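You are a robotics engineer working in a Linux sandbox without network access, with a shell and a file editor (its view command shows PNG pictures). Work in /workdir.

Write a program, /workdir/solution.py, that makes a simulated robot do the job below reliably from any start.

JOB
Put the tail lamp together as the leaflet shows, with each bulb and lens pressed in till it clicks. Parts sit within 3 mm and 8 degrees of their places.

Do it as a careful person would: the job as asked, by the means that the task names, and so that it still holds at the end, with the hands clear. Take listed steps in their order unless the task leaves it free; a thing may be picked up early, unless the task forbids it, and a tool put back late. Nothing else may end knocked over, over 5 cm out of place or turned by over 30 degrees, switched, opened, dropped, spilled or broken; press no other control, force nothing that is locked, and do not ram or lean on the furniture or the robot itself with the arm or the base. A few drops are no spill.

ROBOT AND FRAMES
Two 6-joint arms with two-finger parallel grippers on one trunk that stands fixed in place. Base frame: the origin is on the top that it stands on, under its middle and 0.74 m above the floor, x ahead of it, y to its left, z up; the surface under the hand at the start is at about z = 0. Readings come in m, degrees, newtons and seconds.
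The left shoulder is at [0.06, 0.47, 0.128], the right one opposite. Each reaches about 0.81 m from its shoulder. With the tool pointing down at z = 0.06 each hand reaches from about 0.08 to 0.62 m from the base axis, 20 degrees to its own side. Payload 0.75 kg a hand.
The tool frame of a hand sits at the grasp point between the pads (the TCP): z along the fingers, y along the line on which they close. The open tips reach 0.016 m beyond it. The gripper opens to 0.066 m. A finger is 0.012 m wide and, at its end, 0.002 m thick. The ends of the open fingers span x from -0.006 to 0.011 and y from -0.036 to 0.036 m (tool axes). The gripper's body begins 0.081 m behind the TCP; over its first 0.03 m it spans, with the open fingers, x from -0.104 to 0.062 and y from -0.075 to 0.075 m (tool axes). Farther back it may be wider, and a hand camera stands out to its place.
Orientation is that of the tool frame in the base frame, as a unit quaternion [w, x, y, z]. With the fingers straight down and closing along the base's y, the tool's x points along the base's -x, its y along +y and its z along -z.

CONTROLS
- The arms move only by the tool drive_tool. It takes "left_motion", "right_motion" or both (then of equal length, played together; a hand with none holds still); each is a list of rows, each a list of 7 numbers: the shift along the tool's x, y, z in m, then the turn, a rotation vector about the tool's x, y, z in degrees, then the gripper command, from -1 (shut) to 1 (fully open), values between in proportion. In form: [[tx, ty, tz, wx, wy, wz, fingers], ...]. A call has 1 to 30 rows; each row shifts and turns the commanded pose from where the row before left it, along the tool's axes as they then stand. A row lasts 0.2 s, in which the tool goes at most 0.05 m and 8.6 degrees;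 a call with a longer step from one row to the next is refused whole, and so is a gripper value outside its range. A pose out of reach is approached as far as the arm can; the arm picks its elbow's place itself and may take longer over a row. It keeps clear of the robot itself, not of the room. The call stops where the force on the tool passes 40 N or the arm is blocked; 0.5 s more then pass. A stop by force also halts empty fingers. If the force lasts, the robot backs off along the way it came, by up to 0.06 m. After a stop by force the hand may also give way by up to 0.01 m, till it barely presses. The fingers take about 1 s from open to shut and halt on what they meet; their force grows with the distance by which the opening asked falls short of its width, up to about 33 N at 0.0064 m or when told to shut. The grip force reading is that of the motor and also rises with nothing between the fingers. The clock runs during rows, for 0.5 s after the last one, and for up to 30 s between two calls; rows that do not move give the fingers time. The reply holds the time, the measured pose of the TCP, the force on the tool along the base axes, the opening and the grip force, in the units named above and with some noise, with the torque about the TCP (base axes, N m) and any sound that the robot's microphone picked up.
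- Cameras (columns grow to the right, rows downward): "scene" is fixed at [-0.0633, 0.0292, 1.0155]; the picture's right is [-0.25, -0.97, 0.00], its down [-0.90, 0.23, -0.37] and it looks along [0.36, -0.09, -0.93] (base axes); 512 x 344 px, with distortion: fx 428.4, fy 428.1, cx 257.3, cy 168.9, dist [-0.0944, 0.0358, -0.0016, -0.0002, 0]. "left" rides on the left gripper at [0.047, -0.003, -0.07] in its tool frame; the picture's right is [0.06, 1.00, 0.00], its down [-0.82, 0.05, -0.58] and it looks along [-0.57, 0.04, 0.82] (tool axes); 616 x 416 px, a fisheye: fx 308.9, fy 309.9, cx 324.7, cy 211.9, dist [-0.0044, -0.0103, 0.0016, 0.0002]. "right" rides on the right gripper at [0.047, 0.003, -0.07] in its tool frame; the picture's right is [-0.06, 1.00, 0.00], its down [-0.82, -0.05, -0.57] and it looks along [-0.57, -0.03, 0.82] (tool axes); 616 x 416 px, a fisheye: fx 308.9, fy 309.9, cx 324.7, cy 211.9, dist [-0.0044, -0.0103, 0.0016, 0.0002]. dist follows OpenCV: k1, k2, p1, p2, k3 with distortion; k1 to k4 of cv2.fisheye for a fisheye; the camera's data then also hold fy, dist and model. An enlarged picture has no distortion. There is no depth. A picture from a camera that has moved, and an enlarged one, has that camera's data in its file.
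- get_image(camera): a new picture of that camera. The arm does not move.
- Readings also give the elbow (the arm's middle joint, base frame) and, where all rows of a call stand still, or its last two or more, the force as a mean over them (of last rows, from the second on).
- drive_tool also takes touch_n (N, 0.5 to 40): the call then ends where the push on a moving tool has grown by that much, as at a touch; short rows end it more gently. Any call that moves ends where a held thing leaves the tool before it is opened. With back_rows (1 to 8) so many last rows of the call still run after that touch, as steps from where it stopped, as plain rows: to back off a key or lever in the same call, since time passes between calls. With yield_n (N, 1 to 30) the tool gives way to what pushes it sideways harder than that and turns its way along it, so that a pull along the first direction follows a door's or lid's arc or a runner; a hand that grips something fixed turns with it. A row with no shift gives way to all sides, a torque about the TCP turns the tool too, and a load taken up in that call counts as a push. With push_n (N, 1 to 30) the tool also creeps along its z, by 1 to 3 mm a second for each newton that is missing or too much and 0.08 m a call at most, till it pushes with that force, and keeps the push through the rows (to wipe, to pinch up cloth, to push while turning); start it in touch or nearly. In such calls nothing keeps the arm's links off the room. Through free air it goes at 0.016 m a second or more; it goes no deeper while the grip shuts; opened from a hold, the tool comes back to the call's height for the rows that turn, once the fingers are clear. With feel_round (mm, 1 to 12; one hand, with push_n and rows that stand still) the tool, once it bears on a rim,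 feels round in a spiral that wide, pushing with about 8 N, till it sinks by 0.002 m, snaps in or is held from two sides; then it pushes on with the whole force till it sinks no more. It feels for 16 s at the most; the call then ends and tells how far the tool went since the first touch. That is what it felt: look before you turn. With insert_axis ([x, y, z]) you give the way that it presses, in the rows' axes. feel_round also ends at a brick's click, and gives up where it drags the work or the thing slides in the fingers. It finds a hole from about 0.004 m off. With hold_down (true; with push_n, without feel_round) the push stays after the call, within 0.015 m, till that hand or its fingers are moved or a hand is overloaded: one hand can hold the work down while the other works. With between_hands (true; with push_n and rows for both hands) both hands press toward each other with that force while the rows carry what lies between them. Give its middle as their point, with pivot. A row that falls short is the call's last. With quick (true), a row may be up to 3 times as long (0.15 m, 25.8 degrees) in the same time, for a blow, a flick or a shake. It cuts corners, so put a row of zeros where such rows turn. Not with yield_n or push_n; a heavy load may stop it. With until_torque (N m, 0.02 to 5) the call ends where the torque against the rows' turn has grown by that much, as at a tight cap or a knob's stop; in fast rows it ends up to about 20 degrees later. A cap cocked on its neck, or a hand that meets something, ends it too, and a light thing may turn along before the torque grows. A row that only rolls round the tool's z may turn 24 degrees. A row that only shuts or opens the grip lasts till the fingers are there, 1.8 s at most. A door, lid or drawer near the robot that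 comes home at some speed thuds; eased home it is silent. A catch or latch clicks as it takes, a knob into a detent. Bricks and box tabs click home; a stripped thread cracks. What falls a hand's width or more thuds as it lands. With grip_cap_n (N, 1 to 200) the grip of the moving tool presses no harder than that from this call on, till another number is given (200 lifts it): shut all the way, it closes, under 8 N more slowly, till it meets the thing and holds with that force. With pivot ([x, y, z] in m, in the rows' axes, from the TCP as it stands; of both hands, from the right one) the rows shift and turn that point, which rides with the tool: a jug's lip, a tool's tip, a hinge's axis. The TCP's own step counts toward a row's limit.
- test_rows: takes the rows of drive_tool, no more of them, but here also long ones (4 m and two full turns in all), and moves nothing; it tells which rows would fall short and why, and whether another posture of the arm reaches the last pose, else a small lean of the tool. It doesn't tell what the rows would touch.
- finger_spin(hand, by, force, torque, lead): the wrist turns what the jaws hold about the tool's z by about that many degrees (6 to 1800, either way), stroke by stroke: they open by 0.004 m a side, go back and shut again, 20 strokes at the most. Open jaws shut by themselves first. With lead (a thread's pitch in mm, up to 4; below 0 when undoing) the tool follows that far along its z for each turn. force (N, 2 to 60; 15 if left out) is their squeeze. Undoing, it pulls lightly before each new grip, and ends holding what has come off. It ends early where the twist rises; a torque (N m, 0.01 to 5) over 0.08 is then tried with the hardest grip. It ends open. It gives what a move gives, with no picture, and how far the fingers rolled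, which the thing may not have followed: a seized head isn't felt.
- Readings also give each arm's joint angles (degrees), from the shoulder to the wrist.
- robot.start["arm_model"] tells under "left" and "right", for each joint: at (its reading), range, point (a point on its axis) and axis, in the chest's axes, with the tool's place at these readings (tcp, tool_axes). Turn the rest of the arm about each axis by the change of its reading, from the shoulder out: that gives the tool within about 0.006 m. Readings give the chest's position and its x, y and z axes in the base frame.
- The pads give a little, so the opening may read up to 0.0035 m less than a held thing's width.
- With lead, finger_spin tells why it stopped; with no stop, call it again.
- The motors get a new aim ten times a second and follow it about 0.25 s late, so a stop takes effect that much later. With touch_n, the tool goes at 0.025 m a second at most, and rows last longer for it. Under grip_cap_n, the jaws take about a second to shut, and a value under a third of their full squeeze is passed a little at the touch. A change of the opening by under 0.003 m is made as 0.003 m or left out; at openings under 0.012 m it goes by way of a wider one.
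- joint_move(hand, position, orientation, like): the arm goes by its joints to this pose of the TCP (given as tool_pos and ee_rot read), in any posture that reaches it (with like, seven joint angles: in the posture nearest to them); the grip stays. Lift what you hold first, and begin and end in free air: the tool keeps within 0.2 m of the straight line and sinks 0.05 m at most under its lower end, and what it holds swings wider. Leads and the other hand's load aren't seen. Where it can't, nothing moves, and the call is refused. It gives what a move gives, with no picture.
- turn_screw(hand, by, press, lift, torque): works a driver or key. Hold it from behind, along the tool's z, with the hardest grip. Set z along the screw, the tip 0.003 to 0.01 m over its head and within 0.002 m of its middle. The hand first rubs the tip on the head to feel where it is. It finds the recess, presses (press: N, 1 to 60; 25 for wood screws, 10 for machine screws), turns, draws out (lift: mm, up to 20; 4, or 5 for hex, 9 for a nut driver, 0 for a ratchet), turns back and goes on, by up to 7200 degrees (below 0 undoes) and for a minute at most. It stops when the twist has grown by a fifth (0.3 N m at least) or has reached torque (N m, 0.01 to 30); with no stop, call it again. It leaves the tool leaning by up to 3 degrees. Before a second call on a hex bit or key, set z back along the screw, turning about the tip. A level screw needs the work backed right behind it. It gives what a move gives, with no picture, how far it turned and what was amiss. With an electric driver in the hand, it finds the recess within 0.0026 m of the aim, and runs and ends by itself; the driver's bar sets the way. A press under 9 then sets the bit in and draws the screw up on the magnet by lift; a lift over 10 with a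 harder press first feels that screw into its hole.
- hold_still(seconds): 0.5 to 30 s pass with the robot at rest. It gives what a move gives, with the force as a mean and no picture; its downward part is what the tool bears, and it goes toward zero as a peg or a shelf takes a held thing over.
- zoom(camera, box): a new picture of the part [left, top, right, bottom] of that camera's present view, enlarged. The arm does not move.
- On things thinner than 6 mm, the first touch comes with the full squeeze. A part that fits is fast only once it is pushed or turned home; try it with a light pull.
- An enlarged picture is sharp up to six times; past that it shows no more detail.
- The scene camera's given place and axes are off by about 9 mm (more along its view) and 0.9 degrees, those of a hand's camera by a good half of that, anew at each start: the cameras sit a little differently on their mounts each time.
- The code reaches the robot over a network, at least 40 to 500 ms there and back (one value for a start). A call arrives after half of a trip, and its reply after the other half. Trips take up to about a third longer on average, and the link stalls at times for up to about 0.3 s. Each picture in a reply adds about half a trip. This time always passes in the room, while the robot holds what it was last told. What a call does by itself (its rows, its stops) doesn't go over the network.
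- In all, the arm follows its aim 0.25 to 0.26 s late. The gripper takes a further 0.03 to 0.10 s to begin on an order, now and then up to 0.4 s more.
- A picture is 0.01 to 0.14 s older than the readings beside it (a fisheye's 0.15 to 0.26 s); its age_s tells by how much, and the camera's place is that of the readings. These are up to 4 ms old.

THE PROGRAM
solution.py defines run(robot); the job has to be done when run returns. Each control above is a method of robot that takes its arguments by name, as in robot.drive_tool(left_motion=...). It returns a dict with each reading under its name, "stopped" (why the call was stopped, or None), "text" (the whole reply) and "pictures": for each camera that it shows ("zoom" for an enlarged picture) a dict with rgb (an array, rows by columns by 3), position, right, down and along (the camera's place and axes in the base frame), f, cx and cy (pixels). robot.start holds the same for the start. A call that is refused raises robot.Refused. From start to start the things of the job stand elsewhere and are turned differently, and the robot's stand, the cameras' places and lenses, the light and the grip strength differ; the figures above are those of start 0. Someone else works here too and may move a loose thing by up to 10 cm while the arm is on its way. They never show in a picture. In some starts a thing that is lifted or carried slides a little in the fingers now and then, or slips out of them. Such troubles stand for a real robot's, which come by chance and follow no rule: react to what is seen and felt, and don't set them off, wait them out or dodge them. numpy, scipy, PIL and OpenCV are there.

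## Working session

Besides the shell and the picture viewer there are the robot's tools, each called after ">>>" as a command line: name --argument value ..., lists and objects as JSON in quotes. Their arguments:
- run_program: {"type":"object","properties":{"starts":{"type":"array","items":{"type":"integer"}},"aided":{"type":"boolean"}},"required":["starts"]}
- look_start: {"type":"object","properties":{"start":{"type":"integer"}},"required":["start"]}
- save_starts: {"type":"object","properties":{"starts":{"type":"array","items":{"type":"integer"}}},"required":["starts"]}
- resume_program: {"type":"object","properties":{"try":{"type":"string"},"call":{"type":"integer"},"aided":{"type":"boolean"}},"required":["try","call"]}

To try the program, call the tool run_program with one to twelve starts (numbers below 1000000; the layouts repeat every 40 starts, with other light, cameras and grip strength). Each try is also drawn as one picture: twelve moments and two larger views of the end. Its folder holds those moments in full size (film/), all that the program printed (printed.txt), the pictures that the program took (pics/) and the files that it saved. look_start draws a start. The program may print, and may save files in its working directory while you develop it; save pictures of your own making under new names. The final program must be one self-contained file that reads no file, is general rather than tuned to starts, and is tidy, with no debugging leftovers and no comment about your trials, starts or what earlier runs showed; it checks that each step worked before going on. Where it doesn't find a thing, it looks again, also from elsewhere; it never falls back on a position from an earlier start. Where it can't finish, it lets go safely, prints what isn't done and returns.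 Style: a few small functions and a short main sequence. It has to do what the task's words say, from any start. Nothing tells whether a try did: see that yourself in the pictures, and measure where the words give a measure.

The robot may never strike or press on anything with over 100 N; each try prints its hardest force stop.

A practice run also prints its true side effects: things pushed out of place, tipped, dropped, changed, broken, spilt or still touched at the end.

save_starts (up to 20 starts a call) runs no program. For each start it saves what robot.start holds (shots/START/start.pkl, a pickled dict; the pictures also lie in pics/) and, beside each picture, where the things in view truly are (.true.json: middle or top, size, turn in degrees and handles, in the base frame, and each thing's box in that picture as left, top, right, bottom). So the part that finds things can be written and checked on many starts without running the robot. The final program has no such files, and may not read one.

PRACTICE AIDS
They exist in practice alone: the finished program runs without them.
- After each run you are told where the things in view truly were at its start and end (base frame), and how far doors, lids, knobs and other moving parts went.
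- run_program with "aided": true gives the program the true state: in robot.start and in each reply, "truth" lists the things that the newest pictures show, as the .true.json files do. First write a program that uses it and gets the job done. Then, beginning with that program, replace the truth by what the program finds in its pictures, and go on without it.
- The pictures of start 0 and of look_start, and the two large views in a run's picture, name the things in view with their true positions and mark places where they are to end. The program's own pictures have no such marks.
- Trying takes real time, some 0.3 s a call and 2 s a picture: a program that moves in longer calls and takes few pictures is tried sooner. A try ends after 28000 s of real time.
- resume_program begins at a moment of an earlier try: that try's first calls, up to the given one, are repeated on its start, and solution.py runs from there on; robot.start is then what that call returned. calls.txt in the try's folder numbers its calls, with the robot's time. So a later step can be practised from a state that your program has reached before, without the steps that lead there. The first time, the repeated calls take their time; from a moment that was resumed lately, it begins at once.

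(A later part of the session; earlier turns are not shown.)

```bash
cd /workdir && cat src/f_find.py src/g_plan.py
```

```text
# ---------------------------------------------------------------- finding things

LEVEL = np.array([10, 10, 1, 0.4, 0.4, 6])                   # the slack of a thing that stands on the table
LOOSE = np.array([15, 15, 15, 3, 3, 5])                      # the same, seen by a camera whose pose is in doubt
FREE = np.array([5, 5, 5, 15, 15, 8])                        # that of a thing that may lie at any slant


def turned(pose, yaws):
    return [shift(*pose[:3, 3]) @ turn('z', yaw) @ frame(pose[:3, :3]) for yaw in yaws]


def levelled(pose):
    return shift(*pose[:2, 3]) @ turn('z', heading(pose[:, 0]))


def best_fit(views, shape, guesses, slack, others=(), reaches=(6, 4, 2.5, 1.2, 0.6), **options):
    """The best fit from several guesses, each tried with a long and a short first reach."""
    return max((fit(views, shape, guess, slack, others, reaches[first:], **options) for guess in guesses for first in (0, 2)),
               key=lambda f: f.quality)


def find_fixture(view, shape, guess, span, yaws, slack, cell, others=()):
    best = search(view, shape, turned(guess, yaws), span, cell)[0]
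    return Fit(fit([view], shape, best.pose, slack, others, np.array([2.5, 1.5, 0.8, 0.4]) * cell).pose, best.quality)


def calibrate_mount(bench, arm):
    """Finds where the camera really sits by looking at the open fingers."""
    view, shape = bench.look(arm, apply(arm.tool, (0, 0, 10)), 46), Shape(fingers(WIDEST), 1.5)
    view.pose, view.arms, camera = arm.mount, (), arm.mount
    guesses = [camera @ shift(x, 0, z) @ inv(camera) for x in (-3, 3) for z in (-12, 0, 12)]
    found = best_fit([view], shape, guesses, np.array([3, 3, 8, 0.3, 0.3, 0.3]), axes=camera)
    arm.mount = inv(found.pose) @ camera
    log('mount', arm.name, found.quality, untwist(inv(camera) @ arm.mount))


def calibrate_joints(bench, sightings, mounts):
    """Finds the joints' zeros and the housing's pose that agree best with how the hands' cameras saw the housing."""
    def errors(x):
        housing = shift(*x[24:26]) @ turn('z', x[26])
        misses = [untwist(inv(housing) @ arm.fk(read + x[k:k + 6]) @ twist(x[k + 6:k + 12]) @ mounts[k // 12] @ seen)
                  / (0.5, 0.5, 0.5, 0.2, 0.2, 0.2) for arm, read, seen in sightings for k in [12 * bench.arms.index(arm)]]
        return np.r_[np.ravel(misses), x[:24] / np.tile([2] * 6 + [0.4] * 6, 2)]

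    x = least_squares(errors, np.r_[np.zeros(24), bench.housing[:2, 3], heading(bench.housing[:, 0])], loss='soft_l1').x
    for arm, mount, own in zip(bench.arms, mounts, x[:24].reshape(2, 12)):
        arm.zero, arm.usual_zero, arm.mount = own[:6], own[:6], twist(own[6:]) @ mount
    bench.things['housing'] = HOUSING, shift(*x[24:26]) @ turn('z', x[26])
    log('calibrated', x, np.sqrt((errors(x)[:-24].reshape(-1, 6) ** 2).mean(0)))


def calibrate(bench):
    """Each hand looks at the housing from several sides."""
    sightings, mounts = [], [arm.mount for arm in bench.arms]
    for arm in bench.arms:
        for yaw, lean, y, distance in ((0, 0, 40, 260), (-90, -25, 40, 200), (90, -30, 20, 220), (180, 25, 60, 190), (-90, 40, -30, 190)):
            point, wanted = apply(bench.housing, (0, y * arm.side, 25)), turn('z', yaw * arm.side) @ turn('y', lean) @ DOWN
            bench.vantage(arm, point, distance, lambda way, q: norm(untwist(inv(wanted) @ arm.fk(q))[3:]))
            view = bench.look(arm, point, 130)
            found = find_fixture(view, HOUSING, bench.housing, 60, range(-9, 10, 3), LOOSE, 2.5)
            log('housing', arm.name, found.quality, untwist(inv(bench.housing) @ found.pose), view=view, pose=found.pose)
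            if found.quality > 0.5:
                sightings.append((arm, arm.read, inv(view.pose) @ found.pose))
                calibrate_joints(bench, sightings, mounts)
        bench.park(arm)


def true_up(bench, arm, view):
    """Corrects an arm's pose, and that of a view by its camera, by where the view shows the housing; tells if it does."""
    guesses = [shift(*view.pose[:3, :2] @ off) @ bench.housing for off in ((0, 0), (4, 0), (-4, 0), (0, 4), (0, -4))]
    found = best_fit([view], HOUSING, guesses, np.array([2.5, 2.5, 2.5, 0.6, 0.6, 0.6]), bench.bodies('housing'),
                     (4, 2.5, 2.5, 1.2, 0.6), axes=shift(*apply(view.pose, (0, 0, 80))))
    log('trued', found.quality, untwist(inv(bench.housing) @ found.pose), view=view, pose=found.pose)
    if found.quality > 0.5:
        arm.zero = arm.ik(bench.housing @ inv(found.pose) @ arm.tool) - arm.read
        view.pose, view.arms = arm.tool @ arm.mount, bench.screens(arm)
    return found.quality > 0.5


def rib_bonus(views, part, pose):
    """Above zero if ribs show along the x of a lens's top in this pose, below zero if the top is seen without them."""
    half, view = part.shape.corners.max(0), max(views, key=lambda view: unit(view.eye - pose[:3, 3]) @ pose[:3, 2])
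    if 'lens' not in part.name or angle(view.eye - apply(pose, (0, 0, half[2])), pose[:3, 2]) > 60:
        return 0
    top = np.stack(np.broadcast_arrays(np.arange(-18, 19), np.arange(6 - half[1], half[1] - 6, 0.5)[:, None], half[2]), -1)
    tones, level = view.tones(view.project(apply(pose, top)), max(0.7, 0.4 * view.scale(pose[:3, 3])))
    contrast = np.percentile(abs(np.median(np.gradient(tones[..., 0], axis=0) / level, axis=1)), 70)
    return np.interp(contrast, (0.005, 0.04), (-0.1, 0.1))


def spot(bench, view, part, point, span, lie):
    """The places within span of a point where the view shows a part like this one that lies so, the likeliest first."""
    yaws = np.arange(0, part.period if abs(lie[2, 2]) > 0.99 else 360, 15 if part.is_bulb else 7.5)
    poses = shift(*point[:2]) @ turn('z', yaws) @ lie
    others = [body for name, body in bench.things.items()
              if name not in (part.name, 'housing', 'rack') and (name not in bench.fitted or body[0] is part.shape)]
    places, white = [], np.median(view.rgb[::8, ::8], (0, 1))
    for pose, quality in search(view, part.shape, poses, span, 1.3 if part.is_bulb else 2):
        middle = apply(pose, part.shape.middle)
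        inside = middle + (apply(pose, part.shape.points) - middle) * 0.7
        rgb = (view.rgb[tuple(np.clip(view.project(inside), 0, view.size - 1).astype(int).T[::-1])] + 5) / white
        tints = -np.diff(rgb) / rgb.sum(1, keepdims=True)
        tint = np.median(tints[tints.sum(1) >= np.median(tints.sum(1))], 0)
        sight = view.eye, unit(middle - view.eye)[None]
        if np.isinf(cast(others, *sight)[0][0]):
            likelihood = 1 if cast([bench.things['housing']], *sight)[1][0] in ('table', 'wood') else 0.75
            places.append(Fit(pose, quality * likelihood * (1 - 0.5 * min(1, (norm(tint - part.tint) / 0.3) ** 2))))
    return sorted(places, key=lambda f: -f.quality)


def overlook(bench, part, point, lies):
    """Looks down on a point with a hand's camera; gives the arm, and the likeliest poses of a part near there."""
    arm = bench.arms[int(point[1] < 0)]
    bench.park(bench.other(arm))
    bench.vantage(arm, point, 200, lambda way, q: angle(way, (0, 0, -1)))
    view = bench.look(arm, point, 160)
    places = [place for lie in lies for place in spot(bench, view, part, point, 120, lie)[:2] if place.quality > 0.3]
    if len(lies) > 1:
        places = [Fit(found.pose, 0.8 * found.quality + 0.2 * place.quality) for place in places
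                  for found in [best_fit([view], part.shape, [place.pose], FREE, bench.bodies(part.name))]]
    places.sort(key=lambda f: -f.quality)
    log('spot', part.name, len(lies), [(round(float(f.quality), 2), round(norm(apply(f.pose, part.shape.middle) - point))) for f in places[:5]], view=view, places=[tuple(f) for f in places])
    if not places or places[0].quality < 0.5:
        raise Trouble(f'the {part.name} is not here')
    return arm, [place.pose for place in places[:5 if len(lies) > 1 else 1]]


def examine(bench, part, views, poses, fallen):
    """The pose of a part that agrees best with close views of it."""
    others, sight = bench.bodies(part.name), unit(apply(poses[0], part.shape.middle) - views[0].eye)
    if fallen or part.is_bulb:
        poses = [shift(*sight / sight[2] * rise) @ pose for pose in poses for rise in ((-8, 0, 8) if fallen else (0, 10))]
    slack = FREE if fallen or part.is_bulb else LEVEL
    fits = [best_fit(views, part.shape, [pose], slack, others, play=1) for pose in poses]
    found = max(fits, key=lambda f: f.quality + max(rib_bonus(views, part, f.pose @ turn('z', yaw)) for yaw in (0, 90)))
    yaws = range(0, 180, 20) if part.is_bulb else range(0, 180, part.period)
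    fits = [best_fit(views, part.shape, [found.pose @ turn('z', yaw)], slack, others, (2.5, 1.2, 0.6), play=1) for yaw in yaws]
    return max(fits, key=lambda f: f.quality + rib_bonus(views, part, f.pose))


def inspect(bench, part, point, fallen):
    """Looks for a part near a point, and finds how it lies; gives the views that show it."""
    for _ in range(2):
        arm, poses = overlook(bench, part, point, [part.resting(), *(part.tumbles() if fallen else ())])
        before, point = point, apply(poses[0], part.shape.middle)
        if norm((point - before)[:2]) < 40:
            break
    views, known = [bench.look(arm, point, part.shape.radius + 20)], bench.pose(part)
    if fallen or part.is_bulb:
        sight, length = unit(point - views[0].eye), poses[0][:3, 2] * part.is_bulb
        bench.put(part, poses[0])
        bench.vantage(arm, point, 140 + part.shape.radius, lambda way, q: abs(angle(way, sight) - 40) + 30 * abs(way @ length), part.shape.radius)
        views.append(bench.look(arm, point, part.shape.radius + 20))
    found = examine(bench, part, views, poses, fallen)
    ribs = rib_bonus(views, part, found.pose)
    log('examined', part.name, found.quality, ribs, apply(found.pose, part.shape.middle), found.pose[2, :3], views=views, pose=found.pose, poses=poses, fallen=fallen)
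    is_rack = clearance([(part.shape, found.pose)], [bench.things['rack']]) < -3
    if found.quality < (0.72 if fallen or part.is_bulb else 0.8) or ribs < 0 or is_rack:
        bench.put(part, known)
        raise Trouble(f'this is not the {part.name}')
    bench.put(part, found.pose)
    return views


def scan(bench):
    """Enlarged views of the whole table by the scene's camera, each with its middle."""
    for arm in bench.arms:
        bench.park(arm)
    return [(bench.look(None, point, 230), point) for point in np.array(list(product((100, 400), (-340, 0, 340), [0])))]


def sightings(bench, part, tiles):
    return sorted((place for view, point in tiles for place in spot(bench, view, part, point, 190, part.resting())),
                  key=lambda f: -f.quality)


def places_to_look(bench, part):
    """Where a part was last seen, then where the scene's camera shows its like, then the housing and all the table."""
    yield bench.middle(part)
    yield from (apply(place.pose, part.shape.middle) for place in sightings(bench, part, scan(bench))[:3])
    yield from (apply(bench.housing, (0, y, 25)) for y in (70, -70))
    yield from np.array(list(product((280, 100, 450), (400, -400, 200, -200, 0), [10])))


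def find(bench, part):
    """Finds a part. One that was never gripped is looked for everywhere as it rests before it is as it may have fallen."""
    for ways in [(False, True)] if part.name in bench.handled else [(False,), (True,)]:
        for point in places_to_look(bench, part):
            for fallen in ways:
                with suppress(Trouble):
                    return inspect(bench, part, point, fallen)
    raise Trouble('did not find the ' + part.name)


def survey(bench):
    """Finds all that is on the table, and the errors of the arms and cameras."""
    for arm in bench.arms:
        arm.anchor()
        arm.follow([np.r_[arm.q[0], PARK[1:5], arm.q[5]], PARK])
        calibrate_mount(bench, arm)
    view = bench.look(None, np.array((280, 0, 0)), 300)
    seen = levelled(find_fixture(view, HOUSING, shift(280), 150, range(-21, 22, 3), LEVEL, 2).pose)
    view = bench.look(None, apply(seen, (200, 0, 0)), 400)
    leaflet = levelled(find_fixture(view, LEAFLET, seen @ shift(240), 200, range(-24, 25, 3), LEVEL, 4).pose)
    bench.things = {'housing': (HOUSING, seen), 'leaflet': (LEAFLET, leaflet @ shift(-30))}
    calibrate(bench)
    bench.scene.pose = bench.housing @ inv(seen) @ bench.scene.pose
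    for name, shape, guess, point, span in (('leaflet', LEAFLET, bench.housing @ inv(seen) @ leaflet, (-96, 0, 0), 24),
                                            ('rack', RACK, bench.housing @ shift(-90, 250), (0, 0, 20), 100)):
        bench.vantage(bench.arms[0], apply(guess, point), 330, lambda way, q: angle(way, (0.6, 0, -1)), 100)
        view = bench.look(bench.arms[0], apply(guess, point), 260)
        found = find_fixture(view, shape, guess, span, range(-9, 10, 3), LEVEL, 3)
        log('fixture', name, found.quality, untwist(inv(guess) @ found.pose), found.pose[:2, 3], view=view, pose=found.pose)
        bench.things[name] = shape, levelled(found.pose)
    tiles = scan(bench)
    for part in sorted(PARTS, key=lambda part: -part.shape.radius):
        bench.put(part, sightings(bench, part, tiles)[0].pose)
    log('scanned', views=[view for view, _ in tiles])
    for part in sorted(PARTS, key=lambda part: bench.middle(part)[1]):
        with suppress(Trouble):
            find(bench, part)
    for left, right in (PARTS[2:4], PARTS[5:7]):
        if bench.middle(left)[1] < bench.middle(right)[1]:
            bench.things[left.name], bench.things[right.name] = bench.things[right.name], bench.things[left.name]
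    log('surveyed')


# ---------------------------------------------------------------- choosing grasps

PAD, BACK = 2.1, 50                                          # the fingertips' middle along the tool's x; the run-up to a grasp
Grip = namedtuple('Grip', 'holds costs width gap')           # tool poses on a part, the width they pinch, the opening before
Carry = namedtuple('Carry', 'cost arm hold grip goal is_seat')


def clears_table(tools, gap):
    return (tools[..., 2, :3] @ hand_shape(gap).corners.T).min(-1) + tools[..., 2, 3] > 1


def pinches(pose, across, width, gap, bites, cost=0, side=0, yaw=0, slide=0):
    """Holds that close along the y of across, at any lean, and that tilt, turn and slide off it by up to so much."""
    steps, up = np.linspace(-1, 1, 7), (pose @ across)[2]
    leans = 5 * (round(heading(up[[2, 0]]) / 5) + np.arange(-13, 14))
    askew = np.unique([(side * u, yaw * v, slide * w) for u in steps for v in steps for w in steps[::3] if u * u + v * v <= 1], axis=0)
    side, yaw, slide, lean, flip, bite = np.array([(*a, *b) for a in askew for b in product(leans, (0, 180), bites)]).T
    holds = (across @ shift(slide) @ turn('x', side) @ turn('z', yaw) @ turn('y', lean) @ turn('z', flip)
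             @ DOWN @ shift(-PAD, 0, bite - TIP))
    costs = cost + np.hypot(side, yaw) / 2 + abs(slide) / 8 + 8 * (1 - bite / bites[0])
    keep = np.union1d(np.flatnonzero(clears_table(pose @ holds, gap)), [0])
    return Grip(holds[keep], costs[keep], width, gap)


def grips(part, pose):
    """The ways to hold a part that lies so: first the plain one, then makeshifts that only serve to shift it."""
    width, bites = part.width, part.bites
    if part.is_bulb:
        up, length = turn('z', heading(pose[2])) @ turn('y', 90), round(2 * part.shape.middle[2])
        yield pinches(pose, shift(z=part.grip) @ up, width, width + 12, bites, side=21)
        yield pinches(pose, shift(z=part.grip) @ up, width, width + 6, bites, 6, side=33, yaw=18)
        yield pinches(pose, shift(z=length / 2) @ up @ turn('z', 90), length, length + 10, bites, 10, side=9, yaw=12)
        return
    across = shift(z=part.grip) @ turn('z', 90)
    yield pinches(pose, across, width, min(WIDEST, width + 14), bites)
    if part.shape is INDICATOR_LENS:
        yield pinches(pose, shift(z=part.grip), width - 2, WIDEST, bites, 2, side=18, yaw=18)
    yield pinches(pose, across, width, WIDEST, bites, 2, side=15, yaw=18, slide=part.shape.corners[:, 1].max() - 18)
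    if part.shape is not REFLECTOR:
        yield pinches(pose, shift(*part.shape.middle) @ turn('x', 90), 2 * part.shape.middle[2], WIDEST, bites, 10)
    elif pose[2, 2] > 0:
        yield from (pinches(pose, shift(0, y, 24.5), 2, 14, (2,), 10, yaw=9, slide=8) for y in (-47, 47))


def strain(arm, tools, gap):
    """How awkward it is to come to, and to lift from, each of these tool poses; infinite where that cannot be done."""
    q = arm.ik(np.stack([tools @ shift(z=-BACK), tools, shift(z=BACK + 8) @ tools]))
    spare = np.minimum(q - arm.zero - LOW, HIGH - q + arm.zero).min(0)
    cost = 10 * (np.maximum(0, 1 - spare / (4, 10, 25, 20, 30, 25)) ** 2).sum(-1) + 20 * (1 + tools[..., 2, 2]) + arm.dread(q[1])
    return np.where((spare > 0.6).all(-1) & (np.ptp(q, axis=0) < 60).all(-1) & clears_table(tools, gap), cost, np.inf)


def crowding(bench, arm, part, tool, gap):
    """What it costs that other things lie near the hand on its way to and from a tool pose."""
    path = arm.ik(np.array([tool @ shift(z=-BACK), tool @ shift(z=-BACK / 3), tool, shift(z=BACK / 2) @ tool]))
    obstacles = [(ROOM, np.eye(4)), *bench.bodies(part.name)]
    room = clearance([body for q in path for body in arm.bodies(q, gap)], obstacles, 6)
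    return 6 - room if room > 0.9 else 150 - 40 * room if room > -2 else np.inf


def effort(bench, part, poses, grip):
    """The cost, for each arm, of each hold on the part in these poses; only the 300 likeliest are tried."""
    tools = poses[..., None, :, :] @ grip.holds
    rough = np.array([strain(arm, tools, grip.gap) for arm in bench.arms])
    costs = np.full(rough.shape, np.inf)
    for index in zip(*np.unravel_index(np.argsort(rough + grip.costs, None)[:min(300, np.isfinite(rough).sum())], rough.shape)):
        costs[index] = rough[index] + crowding(bench, bench.arms[index[0]], part, tools[index[1:]], grip.gap)
    return costs


def least(costs):
    return np.unravel_index(costs.argmin(), costs.shape)


def best_holds(grip, costs, count):
    best = np.argsort(costs.min(0))[:min(count, max(1, np.isfinite(costs).any(0).sum()))]
    return grip._replace(holds=grip.holds[best], costs=grip.costs[best]), costs[:, best]


def free_spots(bench, part):
    """Places on the table with room for a part, the nearest to the housing first."""
    disc = Shape([('free', block(part.shape.radius, part.shape.radius, 0, 20, 0.6 * part.shape.radius))], 8)
    spots = [shift(x, y) for x in range(110, 480, 35) for y in range(-385, 386, 35)]
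    spots = [spot for spot in spots if clearance([(disc, spot)], bench.bodies(part.name)) > 22]
    return np.array(sorted(spots, key=lambda spot: norm((spot - bench.housing)[:2, 3] * (1, 0.5)))[:50])


def lay_downs(part, pose):
    """The poses in which a part that lay so may be put down, each with its cost. One that is upside down first goes on its end."""
    if part.is_bulb:
        return [(part.resting(90 - heading(pose[2]) + change), abs(change) / 5) for change in (0, -20, 20, -40, 40)]
    end = 75 if part.shape is REFLECTOR else 90
    return [(part.resting(), 0)] + [(part.lying(turn('x', tilt)), 300) for tilt in (-end, end) if pose[2, 2] < 0.8]


def relays(bench, part, pose, grip, costs):
    """Carries from a pose to a free spot, each with the cost of getting the part from there to its seat added."""
    spots, seats = free_spots(bench, part), bench.seats(part, part.release)
    for lie, extra in lay_downs(part, pose):
        poses = (spots[:, None] @ turn('z', range(0, 360, 24)) @ lie).reshape(-1, 4, 4)
        goals = shift(z=0.5 + min(extra, 8) / 2) @ poses
        onward = next(grips(part, lie))
        onward, onward_costs = best_holds(onward, onward.costs + effort(bench, part, seats, onward).min(1), 30)
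        detour = sum(norm((poses - end)[:, None, :2, 3], axis=2) for end in (pose, seats[0])) / 150
        there = costs[:, None] + detour + np.array([strain(arm, goals[:, None] @ grip.holds, grip.gap) for arm in bench.arms])
        away = onward_costs[:, None] + np.array([strain(arm, poses[:, None] @ onward.holds, onward.gap) for arm in bench.arms])
        hopeless = 200 + norm((poses - seats[0])[:, :2, 3], axis=1)
        for n in np.argsort(there.min((0, 2)) + np.minimum(away.min((0, 2)), hopeless))[:25]:
            (a, g), (b, h) = least(there[:, n]), least(away[:, n])
            rest = min(hopeless[n], away[b, n, h] + crowding(bench, bench.arms[b], part, poses[n] @ onward.holds[h], onward.gap))
            cost = there[a, n, g] + crowding(bench, bench.arms[a], part, goals[n] @ grip.holds[g], grip.gap) + rest
            yield Carry(cost + extra, bench.arms[a], grip.holds[g], grip, goals[n], False)


def plan(bench, part, patience):
    """The best carry for a part: straight to its seat if that costs less than patience, else maybe to a free spot."""
    pose, seats, ways = bench.pose(part), bench.seats(part, part.release), grips(part, bench.pose(part))
    grip = next(ways)
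    costs = grip.costs + effort(bench, part, pose, grip)
    direct = costs[:, None] + effort(bench, part, seats, grip._replace(costs=costs.min(0)))
    hand, way, hold = least(direct)
    tumbled = not part.is_bulb and pose[2, 2] < 0.8
    carries = [Carry(np.inf if tumbled else direct.min(), bench.arms[hand], grip.holds[hold], grip, seats[way], True)]
    if carries[0].cost > patience:
        makeshifts = [(other, other.costs + effort(bench, part, pose, other)) for other in (ways if costs.min() > 20 else ())]
        grip, costs = min([(grip, costs), *makeshifts], key=lambda pair: pair[1].min())
        carries += relays(bench, part, pose, *best_holds(grip, costs, 200 if tumbled else 60))
    carry = min(carries, key=lambda c: c.cost)
    if np.isinf(carry.cost):
        raise Trouble('found no way to take hold of the ' + part.name)
    return carry
```

```bash
cd /workdir && cat src/h_work.py src/z_log.py build.sh
```

```text
# ---------------------------------------------------------------- handling the parts

Load = namedtuple('Load', 'part pose source')                # what a hand holds, its pose on the tool, and the carry back


def holds_on(arm):
    return -5 < arm.gap - arm.load.source.grip.width < 6


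def check_hold(arm):
    if not holds_on(arm):
        raise Trouble('the fingers do not hold the ' + arm.load.part.name)


def let_go(bench, arm):
    """Opens the fingers and draws them back; on a bulb they open only a little, lest they wedge in the reflector."""
    part, grip = arm.load.part, arm.load.source.grip
    bench.put(part, bench.pose(part))
    arm.grip(grip.width + 4.5 if part.is_bulb else grip.gap)
    arm.load = None
    arm.glide(arm.tool @ shift(z=-BACK))


def take(bench, part, carry, views):
    """Looks at the part once more from close by, grasps it and lifts it."""
    arm, before = carry.arm, bench.pose(part)
    bench.park(bench.other(arm))
    bench.travel(arm, arm.ik(before @ carry.hold @ shift(z=-BACK)))
    arm.grip(carry.grip.gap)
    view = bench.look(arm, bench.middle(part), part.shape.radius + 20)
    slack = np.array([3, 3, 1.5, 4, 4, 3] if part.is_bulb else [3, 3, 1, 0.5, 0.5, 2])
    alone = best_fit([view], part.shape, [before], slack, bench.bodies(part.name))
    found = fit([view, *views], part.shape, alone.pose, slack, bench.bodies(part.name), (3, 1.5, 0.7), play=1.5)
    log('pregrasp', part.name, alone.quality, found.quality, untwist(inv(before) @ found.pose), views=[view], pose=found.pose)
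    if alone.quality < 0.6:
        raise Trouble(f'the {part.name} is not where it was')
    bench.put(part, found.pose)
    tool = shift(*apply(found.pose, (0, 0, part.grip)) - apply(before, (0, 0, part.grip))) @ before @ carry.hold
    back, run_up = -tool[:3, 2], min(carry.grip.width / 2, 25) + 10
    bench.handled.add(part.name)
    arm.settle(shift(*back * run_up) @ tool, 1.5, back * 8)
    arm.settle(tool, 1, back * run_up, 3)
    arm.grip(0, grip_cap_n=part.squeeze)
    hold = inv(found.pose) @ arm.tool
    arm.load = Load(part, shift(y=hold[:3, 1] @ (hold - carry.hold)[:3, 3]) @ inv(hold), carry._replace(goal=found.pose))
    log('gripped', part.name, arm.gap, arm.reply[arm.name + '_finger_force'], untwist(inv(tool) @ arm.tool))
    if not holds_on(arm):
        let_go(bench, arm)
        raise Trouble('the fingers missed the ' + part.name)
    arm.glide(shift(z=BACK) @ arm.tool)
    check_hold(arm)


def set_down(bench, carry):
    """Lays the held part down gently, however it may have slid in the fingers."""
    arm, tool, corners = carry.arm, carry.goal @ carry.hold, carry.arm.load.part.shape.corners
    tool = shift(z=max(0, apply(carry.goal, corners)[:, 2].min() - apply(tool @ arm.load.pose, corners)[:, 2].min())) @ tool
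    bench.park(bench.other(arm))
    bench.travel(arm, arm.ik(shift(z=BACK) @ tool))
    arm.settle(shift(z=10) @ tool, 2)
    arm.glide(tool, 3)
    let_go(bench, arm)


def watch(bench, arm, goal):
    """Brings the other hand's camera to see the held part go to its goal, over a corner; gives the arms that see it."""
    part, tool = arm.load.part, goal @ inv(arm.load.pose)
    point = apply(goal, (0, 0, part.entry + 4 - part.release))
    own = unit(point - (arm.tool @ arm.mount)[:3, 3])
    later = [body for pose in (tool, tool @ shift(z=-BACK)) for body in arm.bodies(arm.ik(pose), WIDEST)]

    def cost(way, _):
        squareness = abs(np.cos(np.radians(2 * heading(way @ goal[:3, :3]))))
        return abs(angle(way, (0, 0, -1)) - 55) + abs(angle(way, own) - 90) / 2 + 30 * squareness ** 2

    with suppress(Trouble):
        bench.vantage(bench.other(arm), point, 120 + part.shape.radius, cost, 8 if part.is_bulb else part.shape.radius, later)
        return [arm, bench.other(arm)]
    return [arm]


def measure(bench, arm, lookers):
    """Finds anew how the part sits in the hand, as the cameras of these arms see it against the housing."""
    part = arm.load.part
    check_hold(arm)
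    views = [bench.look(looker, apply(bench.pose(part), (0, 0, 5)), part.shape.radius + 50) for looker in lookers]
    trued = [true_up(bench, looker, view) for looker, view in zip(lookers, views)]
    views, play = views if trued[0] or not trued[-1] else views[::-1], 0.3 if all(trued) else 1.5
    pose, others, slack = bench.pose(part), bench.bodies(part.name), np.array([3, 3, 3, 6, 6, 5] if part.is_bulb else [3] * 6)
    found = best_fit(views, part.shape, [pose, shift(z=-4) @ pose], slack, others, play=play)
    if part.is_bulb:
        rolled = best_fit(views, part.shape, found.pose @ turn('z', (-40, -25, -12, 12, 25, 40)), slack, others, (2.5, 1.2, 0.6), play=play)
        found = rolled if rolled.quality > found.quality + 0.03 else found
    log('measured', part.name, found.quality, untwist(inv(pose) @ found.pose), untwist(inv(bench.housing) @ found.pose), views=views, pose=found.pose)
    if found.quality < 0.55:
        raise Trouble(f'could not see how the {part.name} sits in the hand')
    arm.load = arm.load._replace(pose=inv(arm.tool) @ found.pose)
    return found.pose


def line_up(bench, arm, goal, height, lookers, tolerance):
    """Brings the held part to a height over its goal, correcting by what the cameras see."""
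    part = arm.load.part
    above = shift(z=height - part.release) @ goal
    for _ in range(4):
        path = arm.ik(np.array([above, goal]) @ inv(arm.load.pose))
        if not all(arm.reaches(q) and clearance(arm.bodies(q), bench.obstacles(arm)) > -3 for q in path):
            raise Trouble(f'the {part.name} sits too far askew in the hand')
        arm.settle(above @ inv(arm.load.pose), 0.7 * tolerance)
        miss = untwist(inv(above) @ measure(bench, arm, lookers))
        if norm(miss[:2]) < tolerance and norm(miss[3:]) < (5 if part.is_bulb else 2):
            return


def is_in(bench, part, pose, height):
    """Whether a part in this pose is in its place, with no corner of its foot higher than this."""
    miss = untwist(inv(bench.home(part) @ shift(z=part.grip / 2)) @ pose @ shift(z=part.grip / 2))
    foot = apply(pose, part.shape.corners[part.shape.corners[:, 2] == 0])
    return foot[:, 2].max() < height and norm(miss[:2]) < 3.5 and norm(miss[3:6 - part.is_bulb]) < (12 if part.is_bulb else 5)


def insert(bench, part, carry):
    """Lowers the held part into its place, and lets go only when it is seen to be in."""
    arm = carry.arm
    bench.travel(arm, arm.ik(shift(z=part.hover - part.release) @ carry.goal @ carry.hold))
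    check_hold(arm)
    lookers = watch(bench, arm, carry.goal)
    measure(bench, arm, lookers)
    line_up(bench, arm, carry.goal, part.hover, lookers, 2)
    for aside in ((0, 0), (0, 0), (1, 0), (-1, 0), (0, 1), (0, -1)):
        goal = shift(*aside) @ carry.goal
        line_up(bench, arm, goal, part.entry + 4, lookers, 0.9)
        bench.link.snaps = 0
        arm.glide(shift(z=-1) @ goal @ inv(arm.load.pose), 3, 2)
        log('lowered', arm.reply[arm.name + '_force'], (bench.pose(part) - carry.goal)[:3, 3])
        if is_in(bench, part, measure(bench, arm, lookers), part.release + 3):
            return let_go(bench, arm)
        arm.glide(shift(z=part.entry + 4 - bench.pose(part)[2, 3]) @ arm.tool)
    raise Trouble(f'the {part.name} did not go in')


def check_place(bench, part, arm):
    bench.put(part, bench.home(part))
    view = bench.look(arm, bench.middle(part), part.shape.radius + 50)
    true_up(bench, arm, view)
    found = best_fit([view], part.shape, [bench.pose(part)], np.array([1, 1, 2, 2, 2, 2]), bench.bodies(part.name))
    log('in place', part.name, found.quality, untwist(inv(bench.pose(part)) @ found.pose), views=[view], pose=found.pose)
    if found.quality < (0.72 if part.shape is REFLECTOR else 0.58) or not is_in(bench, part, found.pose, part.seat + 4.5):
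        raise Trouble(f'the {part.name} is not in its place')


def press(bench, part):
    """Presses on top of a part with the fingertips, harder and harder, till it snaps in. The reflector only lies in its place."""
    gap, top = 7 if part.is_bulb else 30, shift(z=part.shape.corners[:, 2].max() - part.is_bulb)
    tools = bench.seats(part, part.seat + 1)[0] @ top @ turn('z', range(0, 360, 15)) @ DOWN @ shift(-PAD, 0, -TIP)
    hand, way = least(np.array([strain(arm, tools, gap) + [crowding(bench, arm, part, tool, gap) for tool in tools] for arm in bench.arms]))
    arm, tool = bench.arms[hand], tools[way]
    bench.park(bench.other(arm))
    bench.travel(arm, arm.ik(shift(z=25) @ tool))
    check_place(bench, part, arm)
    if part.shape is REFLECTOR or bench.link.snaps:
        return
    arm.grip(gap, grip_cap_n=200)
    arm.settle(shift(z=5) @ tool)
    with suppress(Trouble):
        for push in range(4, 33, 4):
            arm.glide(shift(z=-3) @ tool, 3, push)
            log('press', push, arm.reply[arm.name + '_force'], untwist(inv(tool) @ arm.tool)[:3], bench.link.snaps)
            if bench.link.snaps:
                break
    arm.opening = 45
    arm.glide(shift(z=30) @ tool)
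    if not bench.link.snaps:
        raise Trouble(f'the {part.name} did not snap in')


def free_hands(bench):
    """Raises and opens both hands; what one still holds is first laid on a free spot."""
    for arm in sorted(bench.arms, key=lambda arm: bool(arm.load)):
        if arm.load and arm.gap < 1.5 and not holds_on(arm):
            bench.put(arm.load.part, shift(z=15 - bench.middle(arm.load.part)[2]) @ bench.pose(arm.load.part))
            arm.load = None
        if arm.tool[2, 3] < 110:
            arm.glide(shift(z=40) @ arm.tool)
        if arm.load:
            part, _, source = arm.load
            grip = source.grip._replace(holds=source.hold[None], costs=np.zeros(1))
            costs = np.array([[0 if each is arm else np.inf] for each in bench.arms])
            set_down(bench, min(source._replace(cost=1000), *relays(bench, part, source.goal, grip, costs), key=lambda c: c.cost))
        if arm.opening < WIDEST:
            arm.grip(WIDEST)


def advance(bench, part, patience):
    """Brings a part to its place and presses it in, or else lays it on a free spot from which that is easier."""
    free_hands(bench)
    views = find(bench, part)
    if not is_in(bench, part, bench.pose(part), part.seat + 4.5):
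        carry = plan(bench, part, patience)
        log('plan', part.name, carry.arm.name, carry.is_seat, carry.cost, carry.grip.width, round(angle((bench.pose(part) @ carry.hold)[:3, 2], (0, 0, -1))), round(angle((carry.goal @ carry.hold)[:3, 2], (0, 0, -1))), carry.goal[:3, 3])
        take(bench, part, carry, views)
        if not carry.is_seat:
            return set_down(bench, carry)
        insert(bench, part, carry)
    press(bench, part)
    bench.link.snaps = 0
    bench.fitted.add(part.name)


def install(bench, part):
    """Fits a part; after a mishap, begins anew."""
    for attempt in range(12):
        try:
            advance(bench, part, 30 + 15 * attempt)
        except Trouble as trouble:
            log('TROUBLE', part.name, trouble)
        if part.name in bench.fitted:
            return
    raise Trouble(f'could not put the {part.name} in')


def run(robot):
    robot = Spy(robot)
    bench = Bench(robot)
    try:
        survey(bench)
        for part in PARTS:
            install(bench, part)
    except Trouble as trouble:
        print(f'Not done: {", ".join(part.name for part in PARTS if part.name not in bench.fitted)} ({trouble}).')
    with suppress(Trouble):
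        free_hands(bench)
    for arm in bench.arms:
        with suppress(Trouble):
            bench.park(arm)


import pickle
np.set_printoptions(precision=1,suppress=True,linewidth=200)
LOG=[];BENCH=[];CLOCK=[None];TEXT=open('log.txt','w');PK=open('log.pkl','wb')
def log(*a,view=None,views=None,show=False,**k):
    t=CLOCK[0].time if CLOCK[0] else 0
    a=tuple(str(x) if isinstance(x,Exception) else x for x in a)
    if a[0]=='tint': return
    if a[0]=='moved': pickle.dump(dict(tag=a,line=f'{CLOCK[0].calls} moved',views=[],**k),PK); return
    line=f'{CLOCK[0].calls if CLOCK[0] else 0} {t:.0f}s '+' '.join(str(round(x,2)) if isinstance(x,float) else str(x) for x in a)
    if a[0] in('measured','in place','examined') and CLOCK[0].truth:
        c=apply(k['pose'],[p for p in PARTS if p.name==a[1]][0].shape.middle); T=[t for t in CLOCK[0].truth if a[1].replace('left ','').replace('right ','') in t['name']]
        if T: t=min(T,key=lambda t:norm(np.array(t['centre'])*1000-c)); line+=f" TRUE {(np.array(t['centre'])*1000).round()} {t['yaw']} {t['tilt']} {t['foot_top_z']}"
    TEXT.write(line+'\n'); TEXT.flush()
    if show: print(line)
    LOG.append(dict(tag=a,line=line,views=[(v.call,v.pose.copy()) for v in (views or ([view] if view else []))],arms=[(a.q,a.gap) for a in BENCH[0].arms] if BENCH else None,zeros=[a.zero for a in BENCH[0].arms] if BENCH else None,mounts=[a.mount for a in BENCH[0].arms] if BENCH else None,things={n:b[1] for n,b in BENCH[0].bodies_by_name().items()} if BENCH else None,true=CLOCK[0].truth if CLOCK[0] else None,**k))
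    pickle.dump(LOG[-1],PK); PK.flush()
class Spy:
    def __init__(s,robot): s.r=robot; s.start=robot.start; s.Refused=robot.Refused; s.calls=0; s.time=0; s.truth={}; CLOCK[0]=s; s.see(robot.start)
    def see(s,r):
        s.time=r.get('time_s',s.time)
        if r.get('truth'): s.truth=r['truth']
    def __getattr__(s,n):
        def f(**k):
            r=getattr(s.r,n)(**k); s.calls+=1; s.see(r)
            for p in r.get('pictures',{}).values(): p['call']=s.calls
            x=[l for l in r['text'].split('\n') if not l.startswith(('left_','right_','chest','time_s','right joints','left joints','head pan'))]
            if x and n not in('zoom','get_image','test_rows'): log('told',n,x)
            return r
        return f
_init=View.__init__
def _vinit(self,picture,pose,arms=()): _init(self,picture,pose,arms); self.call=picture.get('call',0)
View.__init__=_vinit
_binit=Bench.__init__
def _bi(self,robot): _binit(self,robot); BENCH[:]=[self]
Bench.__init__=_bi
_run=run
def run(robot):
    import traceback
    try: _run(robot)
    except Exception as e: TEXT.write(traceback.format_exc()); TEXT.flush(); print('CRASH',repr(e)[:100])
cd /workdir; cat src/[a-y]_*.py src/z_log.py $1 > solution.py; python3 -c "import ast;ast.parse(open('solution.py').read())"; python3 -m pyflakes solution.py 2>/dev/null | head
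```

```bash
cd /workdir && ls; ls tries 2>/dev/null | tail -15; cat dev.py mlib.py lw.sh sm.py t38.py t43.py t48.py t49.py
```

```text
a.txt
b.txt
ba.py
build.sh
cal2.pkl
dev.py
devlib.py
ed.py
exp.py
exp2.py
exp3.py
exp4.py
exp_land.py
exp_reach.py
fix.pkl
hmodel.py
land.pkl
layouts.py
lg.sh
lw.sh
mlib.py
moves.pkl
old
parts.pkl
pics
runs
sheet.py
shots
sm.py
solution.py
src
start0
t10.py
t11.py
t12.py
t13.py
t14.py
t15.py
t16.py
t17.py
t18.py
t19.py
t20.py
t21.py
t22.py
t23.py
t24.py
t25.py
t26.py
t27.py
t28.py
t29.py
t30.py
t31.py
t32.py
t33.py
t34.py
t35.py
t36.py
t37.py
t38.py
t39.py
t40.py
t41.py
t42.py
t43.py
t44.py
t45.py
t46.py
t47.py
t48.py
t49.py
t50.py
t51.py
t52.py
t53.py
t8.py
t9.py
tr.pkl
v
vis.py
import glob,json,pickle,os,sys,time
import numpy as np,cv2
from sheet import sheet
def load(*parts):
    ns={}
    for p in parts:
        f=glob.glob(f'/workdir/src/{p}*.py')[0]; exec(compile(open(f).read(),f,'exec'),ns)
    return ns
globals().update(NS:=load(*os.environ.get('PARTS','a b').split()))
np.set_printoptions(precision=2,suppress=True,linewidth=170)
def pic(path):
    p=json.load(open(path[:-4]+'.json')); p['rgb']=cv2.imread(path)[...,2::-1].copy(); return p
def draw(view,shape,pose,others=(),img=None,scale=1,col=(0,255,0),gamma=.75):
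    if img is None: img=cv2.resize((255*(view.rgb[...,::-1]/255)**gamma).astype(np.uint8),None,fx=scale,fy=scale,interpolation=cv2.INTER_CUBIC)
    i,s,c=outline(view,shape,pose,others)
    for p,k in zip(view.project(apply(pose,shape.points[i])),c): cv2.circle(img,tuple((((p+.5)*scale-.5)*8).round().astype(int)),8,col if k.any() else (255,0,255),-1,cv2.LINE_AA,3)
    return img
from collections import namedtuple as _nt
_M=_nt('M','index goal normal weight')
def match1(w,S,T,o,reach):
    m=match(w,S,T,o,reach); k=np.arange(len(m.index)),(np.sqrt(m.weight)*np.exp(-2*(m.offset/reach)**2)).argmax(1) if len(m.index) else np.zeros(0,int)
    return _M(m.index,m.pixels+m.normal*(m.offset[k]/(m.normal**2).sum(1))[:,None],m.normal,m.weight[k])
def with_arms(e):
    arms=[]
    for (q,gap),side in zip(e['arms'],(1,-1)):
        a=Arm.__new__(Arm); a.side=side; a.gap=gap; arms+=a.bodies(q)
    V=views_of(e)
    for v in V: v.arms=arms
    return V
def things_of(e,*but):
    SH={'housing':HOUSING,'rack':RACK,'leaflet':LEAFLET,**{p.name:p.shape for p in PARTS}}
    return [(SH[n],T) for n,T in e['things'].items() if n not in but]
def bundle(fn,P,free,groups,rounds,spacing=3,prior=3.):
    """groups: dicts(views=[..], args=[..] per view, pose, prior, slack, others); one pose for each group"""
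    for reach in rounds:
        cacheS={}
        def S(arg):
            if arg not in cacheS:
                M=Shape(fn(P,*arg),spacing); V=lambda p:np.vstack([c for _,c in fn(p,*arg)]).astype(float)
                smp=lambda c:c[M.ends[:,0]]*(1-M.shares)+c[M.ends[:,1]]*M.shares
                cacheS[arg]=M,[(smp(V({**P,k:P[k]+.01}))-M.points)/.01 for k in free]
            return cacheS[arg]
        A=np.eye(len(free))/prior**2;b=np.zeros(len(free));qs=[];rs=[];back=[]
        for g in groups:
            args=g.get('args',[()]*len(g['views'])); sl=np.array(g['slack'],float); g.setdefault('v',np.zeros(6)); v=g['v']
            ax=g.get('axes',g['prior']); mv=lambda v:ax@twist(v*sl)@inv(ax)@g['prior']
            oth=g.get('others',[()]*len(args))
            ms=[match1(w,S(a)[0],mv(v),o,reach) for w,a,o in zip(g['views'],args,oth)]
            res=lambda T,k=None:np.concatenate([((w.project(apply(T,S(a)[0].points[m.index]+(0 if k is None else S(a)[1][k][m.index]*.01)))-m.goal)*m.normal).sum(1) for w,a,m in zip(g['views'],args,ms)])
            wt=np.concatenate([m.weight*min(1,60/(1+len(m.index))) for m in ms])
            for _ in range(3):
                r=res(mv(v)); J=np.array([res(mv(v+e))-r for e in np.eye(6)*1e-5]).T*1e5; k=wt/(1+(r/(.4*reach))**2)**2/(.4*reach)**2
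                H=J.T@(J*k[:,None])+np.eye(6); v-=np.linalg.solve(H,J.T@(k*r)+v)
            r=res(mv(v)); g['pose']=mv(v); g['q']=np.mean((abs(r)<.4*reach)&(wt>0)); qs.append(g['q']); rs.append(np.median(abs(r[wt>0])))
            if not free: continue
            K=np.array([res(mv(v),i)-r for i in range(len(free))]).T/.01; Hk=J.T@(K*k[:,None])
            A+=K.T@(K*k[:,None])-Hk.T@np.linalg.solve(H,Hk); b+=K.T@(k*r)-Hk.T@np.linalg.solve(H,J.T@(k*r)+v); back.append((v,np.linalg.solve(H,Hk)))
        dx=-np.linalg.solve(A,b) if free else []
        for v,B in back: v-=B@dx
        for k,x in zip(free,dx): P[k]=round(float(P[k]+x),3)
    print(reach,'q',round(np.mean(qs),3),'res',round(np.median(rs),3),' '.join(f'{k}={P[k]:.2f}({s:.2f})' for k,s in zip(free,np.sqrt(np.diag(np.linalg.inv(A))))),flush=True)
    return P
def entries(run):
    run=run if run.startswith('/') else '/workdir/runs/'+run
    calls=[int(l.split()[0]) for l in open(run+'/calls.txt') if l.split()[-1]=='zoom']
    files=dict(zip(calls,sorted(glob.glob(run+'/pics/*_zoom.png'),key=lambda p:int(os.path.basename(p).split('_')[0]))))
    f=open(run+'/log.pkl','rb'); L=[]
    try:
        while 1: L.append(pickle.load(f))
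    except EOFError: pass
    if isinstance(L[0],list): L=L[0]
    for e in L: e['files']=[files.get(c) for c,_ in e['views']]
    return L
def views_of(e): return [View(pic(f),p.copy()) for f,(_,p) in zip(e['files'],e['views'])]
def closeup(v,S,pose,size=400,margin=8,others=()):
    p=apply(pose,S.middle); c=v.project(p); r=v.scale(p)*(S.radius+margin); k=size/2/r
    M=np.array([[k,0,size/2-c[0]*k],[0,k,size/2-c[1]*k]])
    im=cv2.warpAffine((255*(v.rgb[...,::-1]/255)**.8).astype(np.uint8),M,(size,size),flags=cv2.INTER_CUBIC)
    i,s,ch=outline(v,S,pose,others)
    for q,kk in zip(v.project(apply(pose,S.points[i])),ch): cv2.circle(im,tuple(((M@np.r_[q,1])*8).round().astype(int)),8,(0,255,0) if kk.any() else (255,0,255),-1,cv2.LINE_AA,3)
    return im
def bench_at(e,s=0):
    class R: pass
    r=R(); r.start=pickle.load(open(f'/workdir/shots/{s}/start.pkl','rb')); b=Bench(r); NS['log']=lambda *a,**k:None
    SH={'housing':HOUSING,'rack':RACK,'leaflet':LEAFLET,**{p.name:p.shape for p in PARTS}}
    b.things={n:(SH[n],T) for n,T in e['things'].items()}
    for k,(a,(q,gap)) in enumerate(zip(b.arms,e['arms'])):
        if 'zeros' in e: a.zero=e['zeros'][k]; a.mount=e['mounts'][k]
        a.read=q-a.zero; a.gap=gap; a.adrift=False
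    return b
import os; os.environ['PARTS']='a b c d e f g h'; os.environ['OMP_NUM_THREADS']=os.environ['OPENBLAS_NUM_THREADS']='1'
from dev import *
cv2.setNumThreads(1)
NS['log']=lambda *a,**k:None
def cases(run):
    L=entries('/workdir/runs/'+run); T={e['views'][0][0]:e for e in L if e['tag'][0]=='trued'}; plan=None
    for e in L:
        if e['tag'][0]=='plan': plan=e
        if e['tag'][0]=='measured':
            e['raw']=[T[c] for c,_ in e['views']]; e['plan']=plan; e['run']=run; e['part']=[p for p in PARTS if p.name==e['tag'][1]][0]; yield e
def error(e,pose):
    part=e['part']; H=e['things']['housing']; c=apply(inv(H)@pose,part.shape.middle)
    th=np.r_[np.round((H[:2,3]-(15,30))/50)*50+(15,30),0]
    T=[t for t in e['true'] if part.name.replace('left ','').replace('right ','') in t['name']]
    if not T: return None
    t=min(T,key=lambda t:norm(np.array(t['centre'])*1000-th-c))
    if norm(np.array(t['centre'])*1000-th-c)>15: return None
    yaw=(heading((inv(H)@pose)[:,1])-t['yaw']+90)%180-90
    return np.r_[c-(np.array(t['centre'])*1000-th),yaw,angle(pose[:3,2],(0,0,1))-t['tilt']]
def raw_views(e):
    b=bench_at(e,3); h=b.arms[e['plan']['tag'][2]=='right']; V=[]
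    for r,a in zip(e['raw'],(h,b.other(h))):
        S=pickle.load(open(f"runs/{e['run']}/start.pkl",'rb')) if os.path.exists(f"runs/{e['run']}/start.pkl") else b.link.start
        M=inv(frame(Rotation.from_quat([*np.roll(S[a.name+'_ee_rot'],-1)]).as_matrix(),np.array(S[a.name+'_tool_pos'])*1000))@given_pose(S['pictures'][a.name])
        a.read=a.ik(given_pose(pic(r['files'][0]))@inv(M))
    for r,a in zip(e['raw'],(h,b.other(h))):
        v=views_of(r)[0]; v.pose=a.tool@a.mount; o=b.other(a); v.arms=[(Shape(fingers(a.gap),99),a.tool),*o.bodies(o.q)]; V.append(v)
    return b,V
# usage: lw.sh run from to
awk -v a=$2 -v b=$3 '$1>=a && $1<=b' runs/$1/log.txt | grep -v " calibrated \|s housing \| mount \|head pan\|stops so far${4:+\|$4}" | sed 's/^\([0-9]*\) [0-9]*s/\1/; s/left \|right //; s/ *\[ */[/g; s/ *\]/]/g' | tr -s ' ' | cut -c1-${W:-190}
# short summary of runs: python3 sm.py 027
import sys,glob,re
for d in sorted(glob.glob(f'/workdir/runs/{sys.argv[1]}_*'),key=lambda d:int(d.split('start')[1])):
    out=[];cur=None
    for l in open(d+'/log.txt'):
        w=l.split()
        if len(w)<3 or not w[0].isdigit(): out.append('!'+l.strip()[:80]); continue
        t=w[2]
        if t=='plan':
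            m=re.match(r'.* plan (.*) (left|right) (True|False) (\S+) (\S+) (\d+) (\d+)',l); n=''.join(x[0] for x in m[1].split())
            out.append(('| '+n+':' if n!=cur else '')+f"{m[2][0]}{'S' if m[3]=='True' else 'r'}{float(m[4]):.0f}"); cur=n
        elif t=='lowered': out.append('v')
        elif t=='measured': out.append('.')
        elif t=='press' and w[-1]!='0': out.append('P'+w[3])
        elif t=='TROUBLE': out.append(f"[{w[0]} {' '.join(w[3:])[-44:]}]")
        elif t=='DROP': out.append(f"<{w[0]} {' '.join(w[2:])}>")
        elif t=='examined' and float(re.search(r'[a-z] ([\d.]+) ',l)[1])<.72: out.append('x')
        elif t=='spot' and not re.search(r'[a-z] 1 \[',l): out.append('F')
    print(d.split('start')[1],w[1] if len(w)>1 else '',' '.join(out).replace(' .','.').replace(' v','v'))
import os; os.environ['PARTS']='a b c d e f g h'
from dev import *
run=sys.argv[1]; want=sys.argv[2:]
ims=[]
for e in entries(run):
    if e['line'].split()[0] in want and e.get('views') and e['tag'][0] in('measured','in place','examined','pregrasp'):
        S=[p for p in PARTS if p.name==e['tag'][1]][0].shape
        print(e['line'])
        for v in with_arms(e): ims.append(closeup(v,S,e['pose'],380,14,v.arms+things_of(e,e['tag'][1])))
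while len(ims)%4: ims.append(0*ims[0])
cv2.imwrite('v/a.png',np.vstack([np.hstack(ims[i:i+4]) for i in range(0,len(ims),4)]))
from mlib import *
R={}
for run in sorted(glob.glob(f'runs/{sys.argv[1]}_*')):
    for e in cases(run[5:]):
        x=error(e,e['pose'])
        if x is not None: R.setdefault(e['part'].name.replace('left ','').replace('right ',''),[]).append((*x,min(r['tag'][1] for r in e['raw'][1:] or e['raw']),e['raw'][0]['tag'][1],e['tag'][2]))
for k,r in R.items():
    r=np.array(r); lat=norm(r[:,:2],axis=1)
    for name,m in (('watcher>.6',r[:,5]>.6),('watcher<.6',r[:,5]<=.6)):
        if m.any(): print(k,name,m.sum(),'lat',np.percentile(lat[m],(50,90,100)),'z',np.percentile(abs(r[m,2]),(50,90,100)),'yaw',np.percentile(abs(r[m,3]),(50,90,100)),'own q',np.percentile(r[m,6],(10,50)),'q',np.percentile(r[m,7],(10,50)))
import sys,glob,os,cv2,numpy as np
run='runs/'+sys.argv[1]
calls=[int(l.split()[0]) for l in open(run+'/calls.txt') if l.split()[-1]=='zoom']
files=dict(zip(calls,sorted(glob.glob(run+'/pics/*_zoom.png'),key=lambda p:int(os.path.basename(p).split('_')[0]))))
ims=[]
for c in sys.argv[2:]:
    im=cv2.imread(files[int(c)]); im=cv2.resize((255*(im/255)**.8).astype(np.uint8),(500,500)); cv2.putText(im,c,(5,25),0,.8,(0,255,255),2); ims.append(im)
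while len(ims)%3: ims.append(0*ims[0])
cv2.imwrite('v/a.png',np.vstack([np.hstack(ims[i:i+3]) for i in range(0,len(ims),3)]))
from mlib import *
run=sys.argv[1]; a,b=map(int,sys.argv[2:4]); L=entries(run); last=None
for e in L:
    c=int(e['line'].split()[0])
    if e.get('things'): last=e
    if a<=c<=b and e['tag'][0]=='moved':
        B=bench_at(last,3); arm=B.arms[e['tag'][1]=='right']; q=e['read']+arm.zero
        cl={n:round(clearance(arm.bodies(q),[body]),1) for n,body in [('room',(ROOM,np.eye(4))),*B.things.items()]}
        print(c,e['tag'][1:],'read',e['read'].round(1),'aim',e['aim'].round(1),'F',e['force'],'tcp',arm.fk(q)[:3,3].round(),{k:v for k,v in cl.items() if v<12})
```

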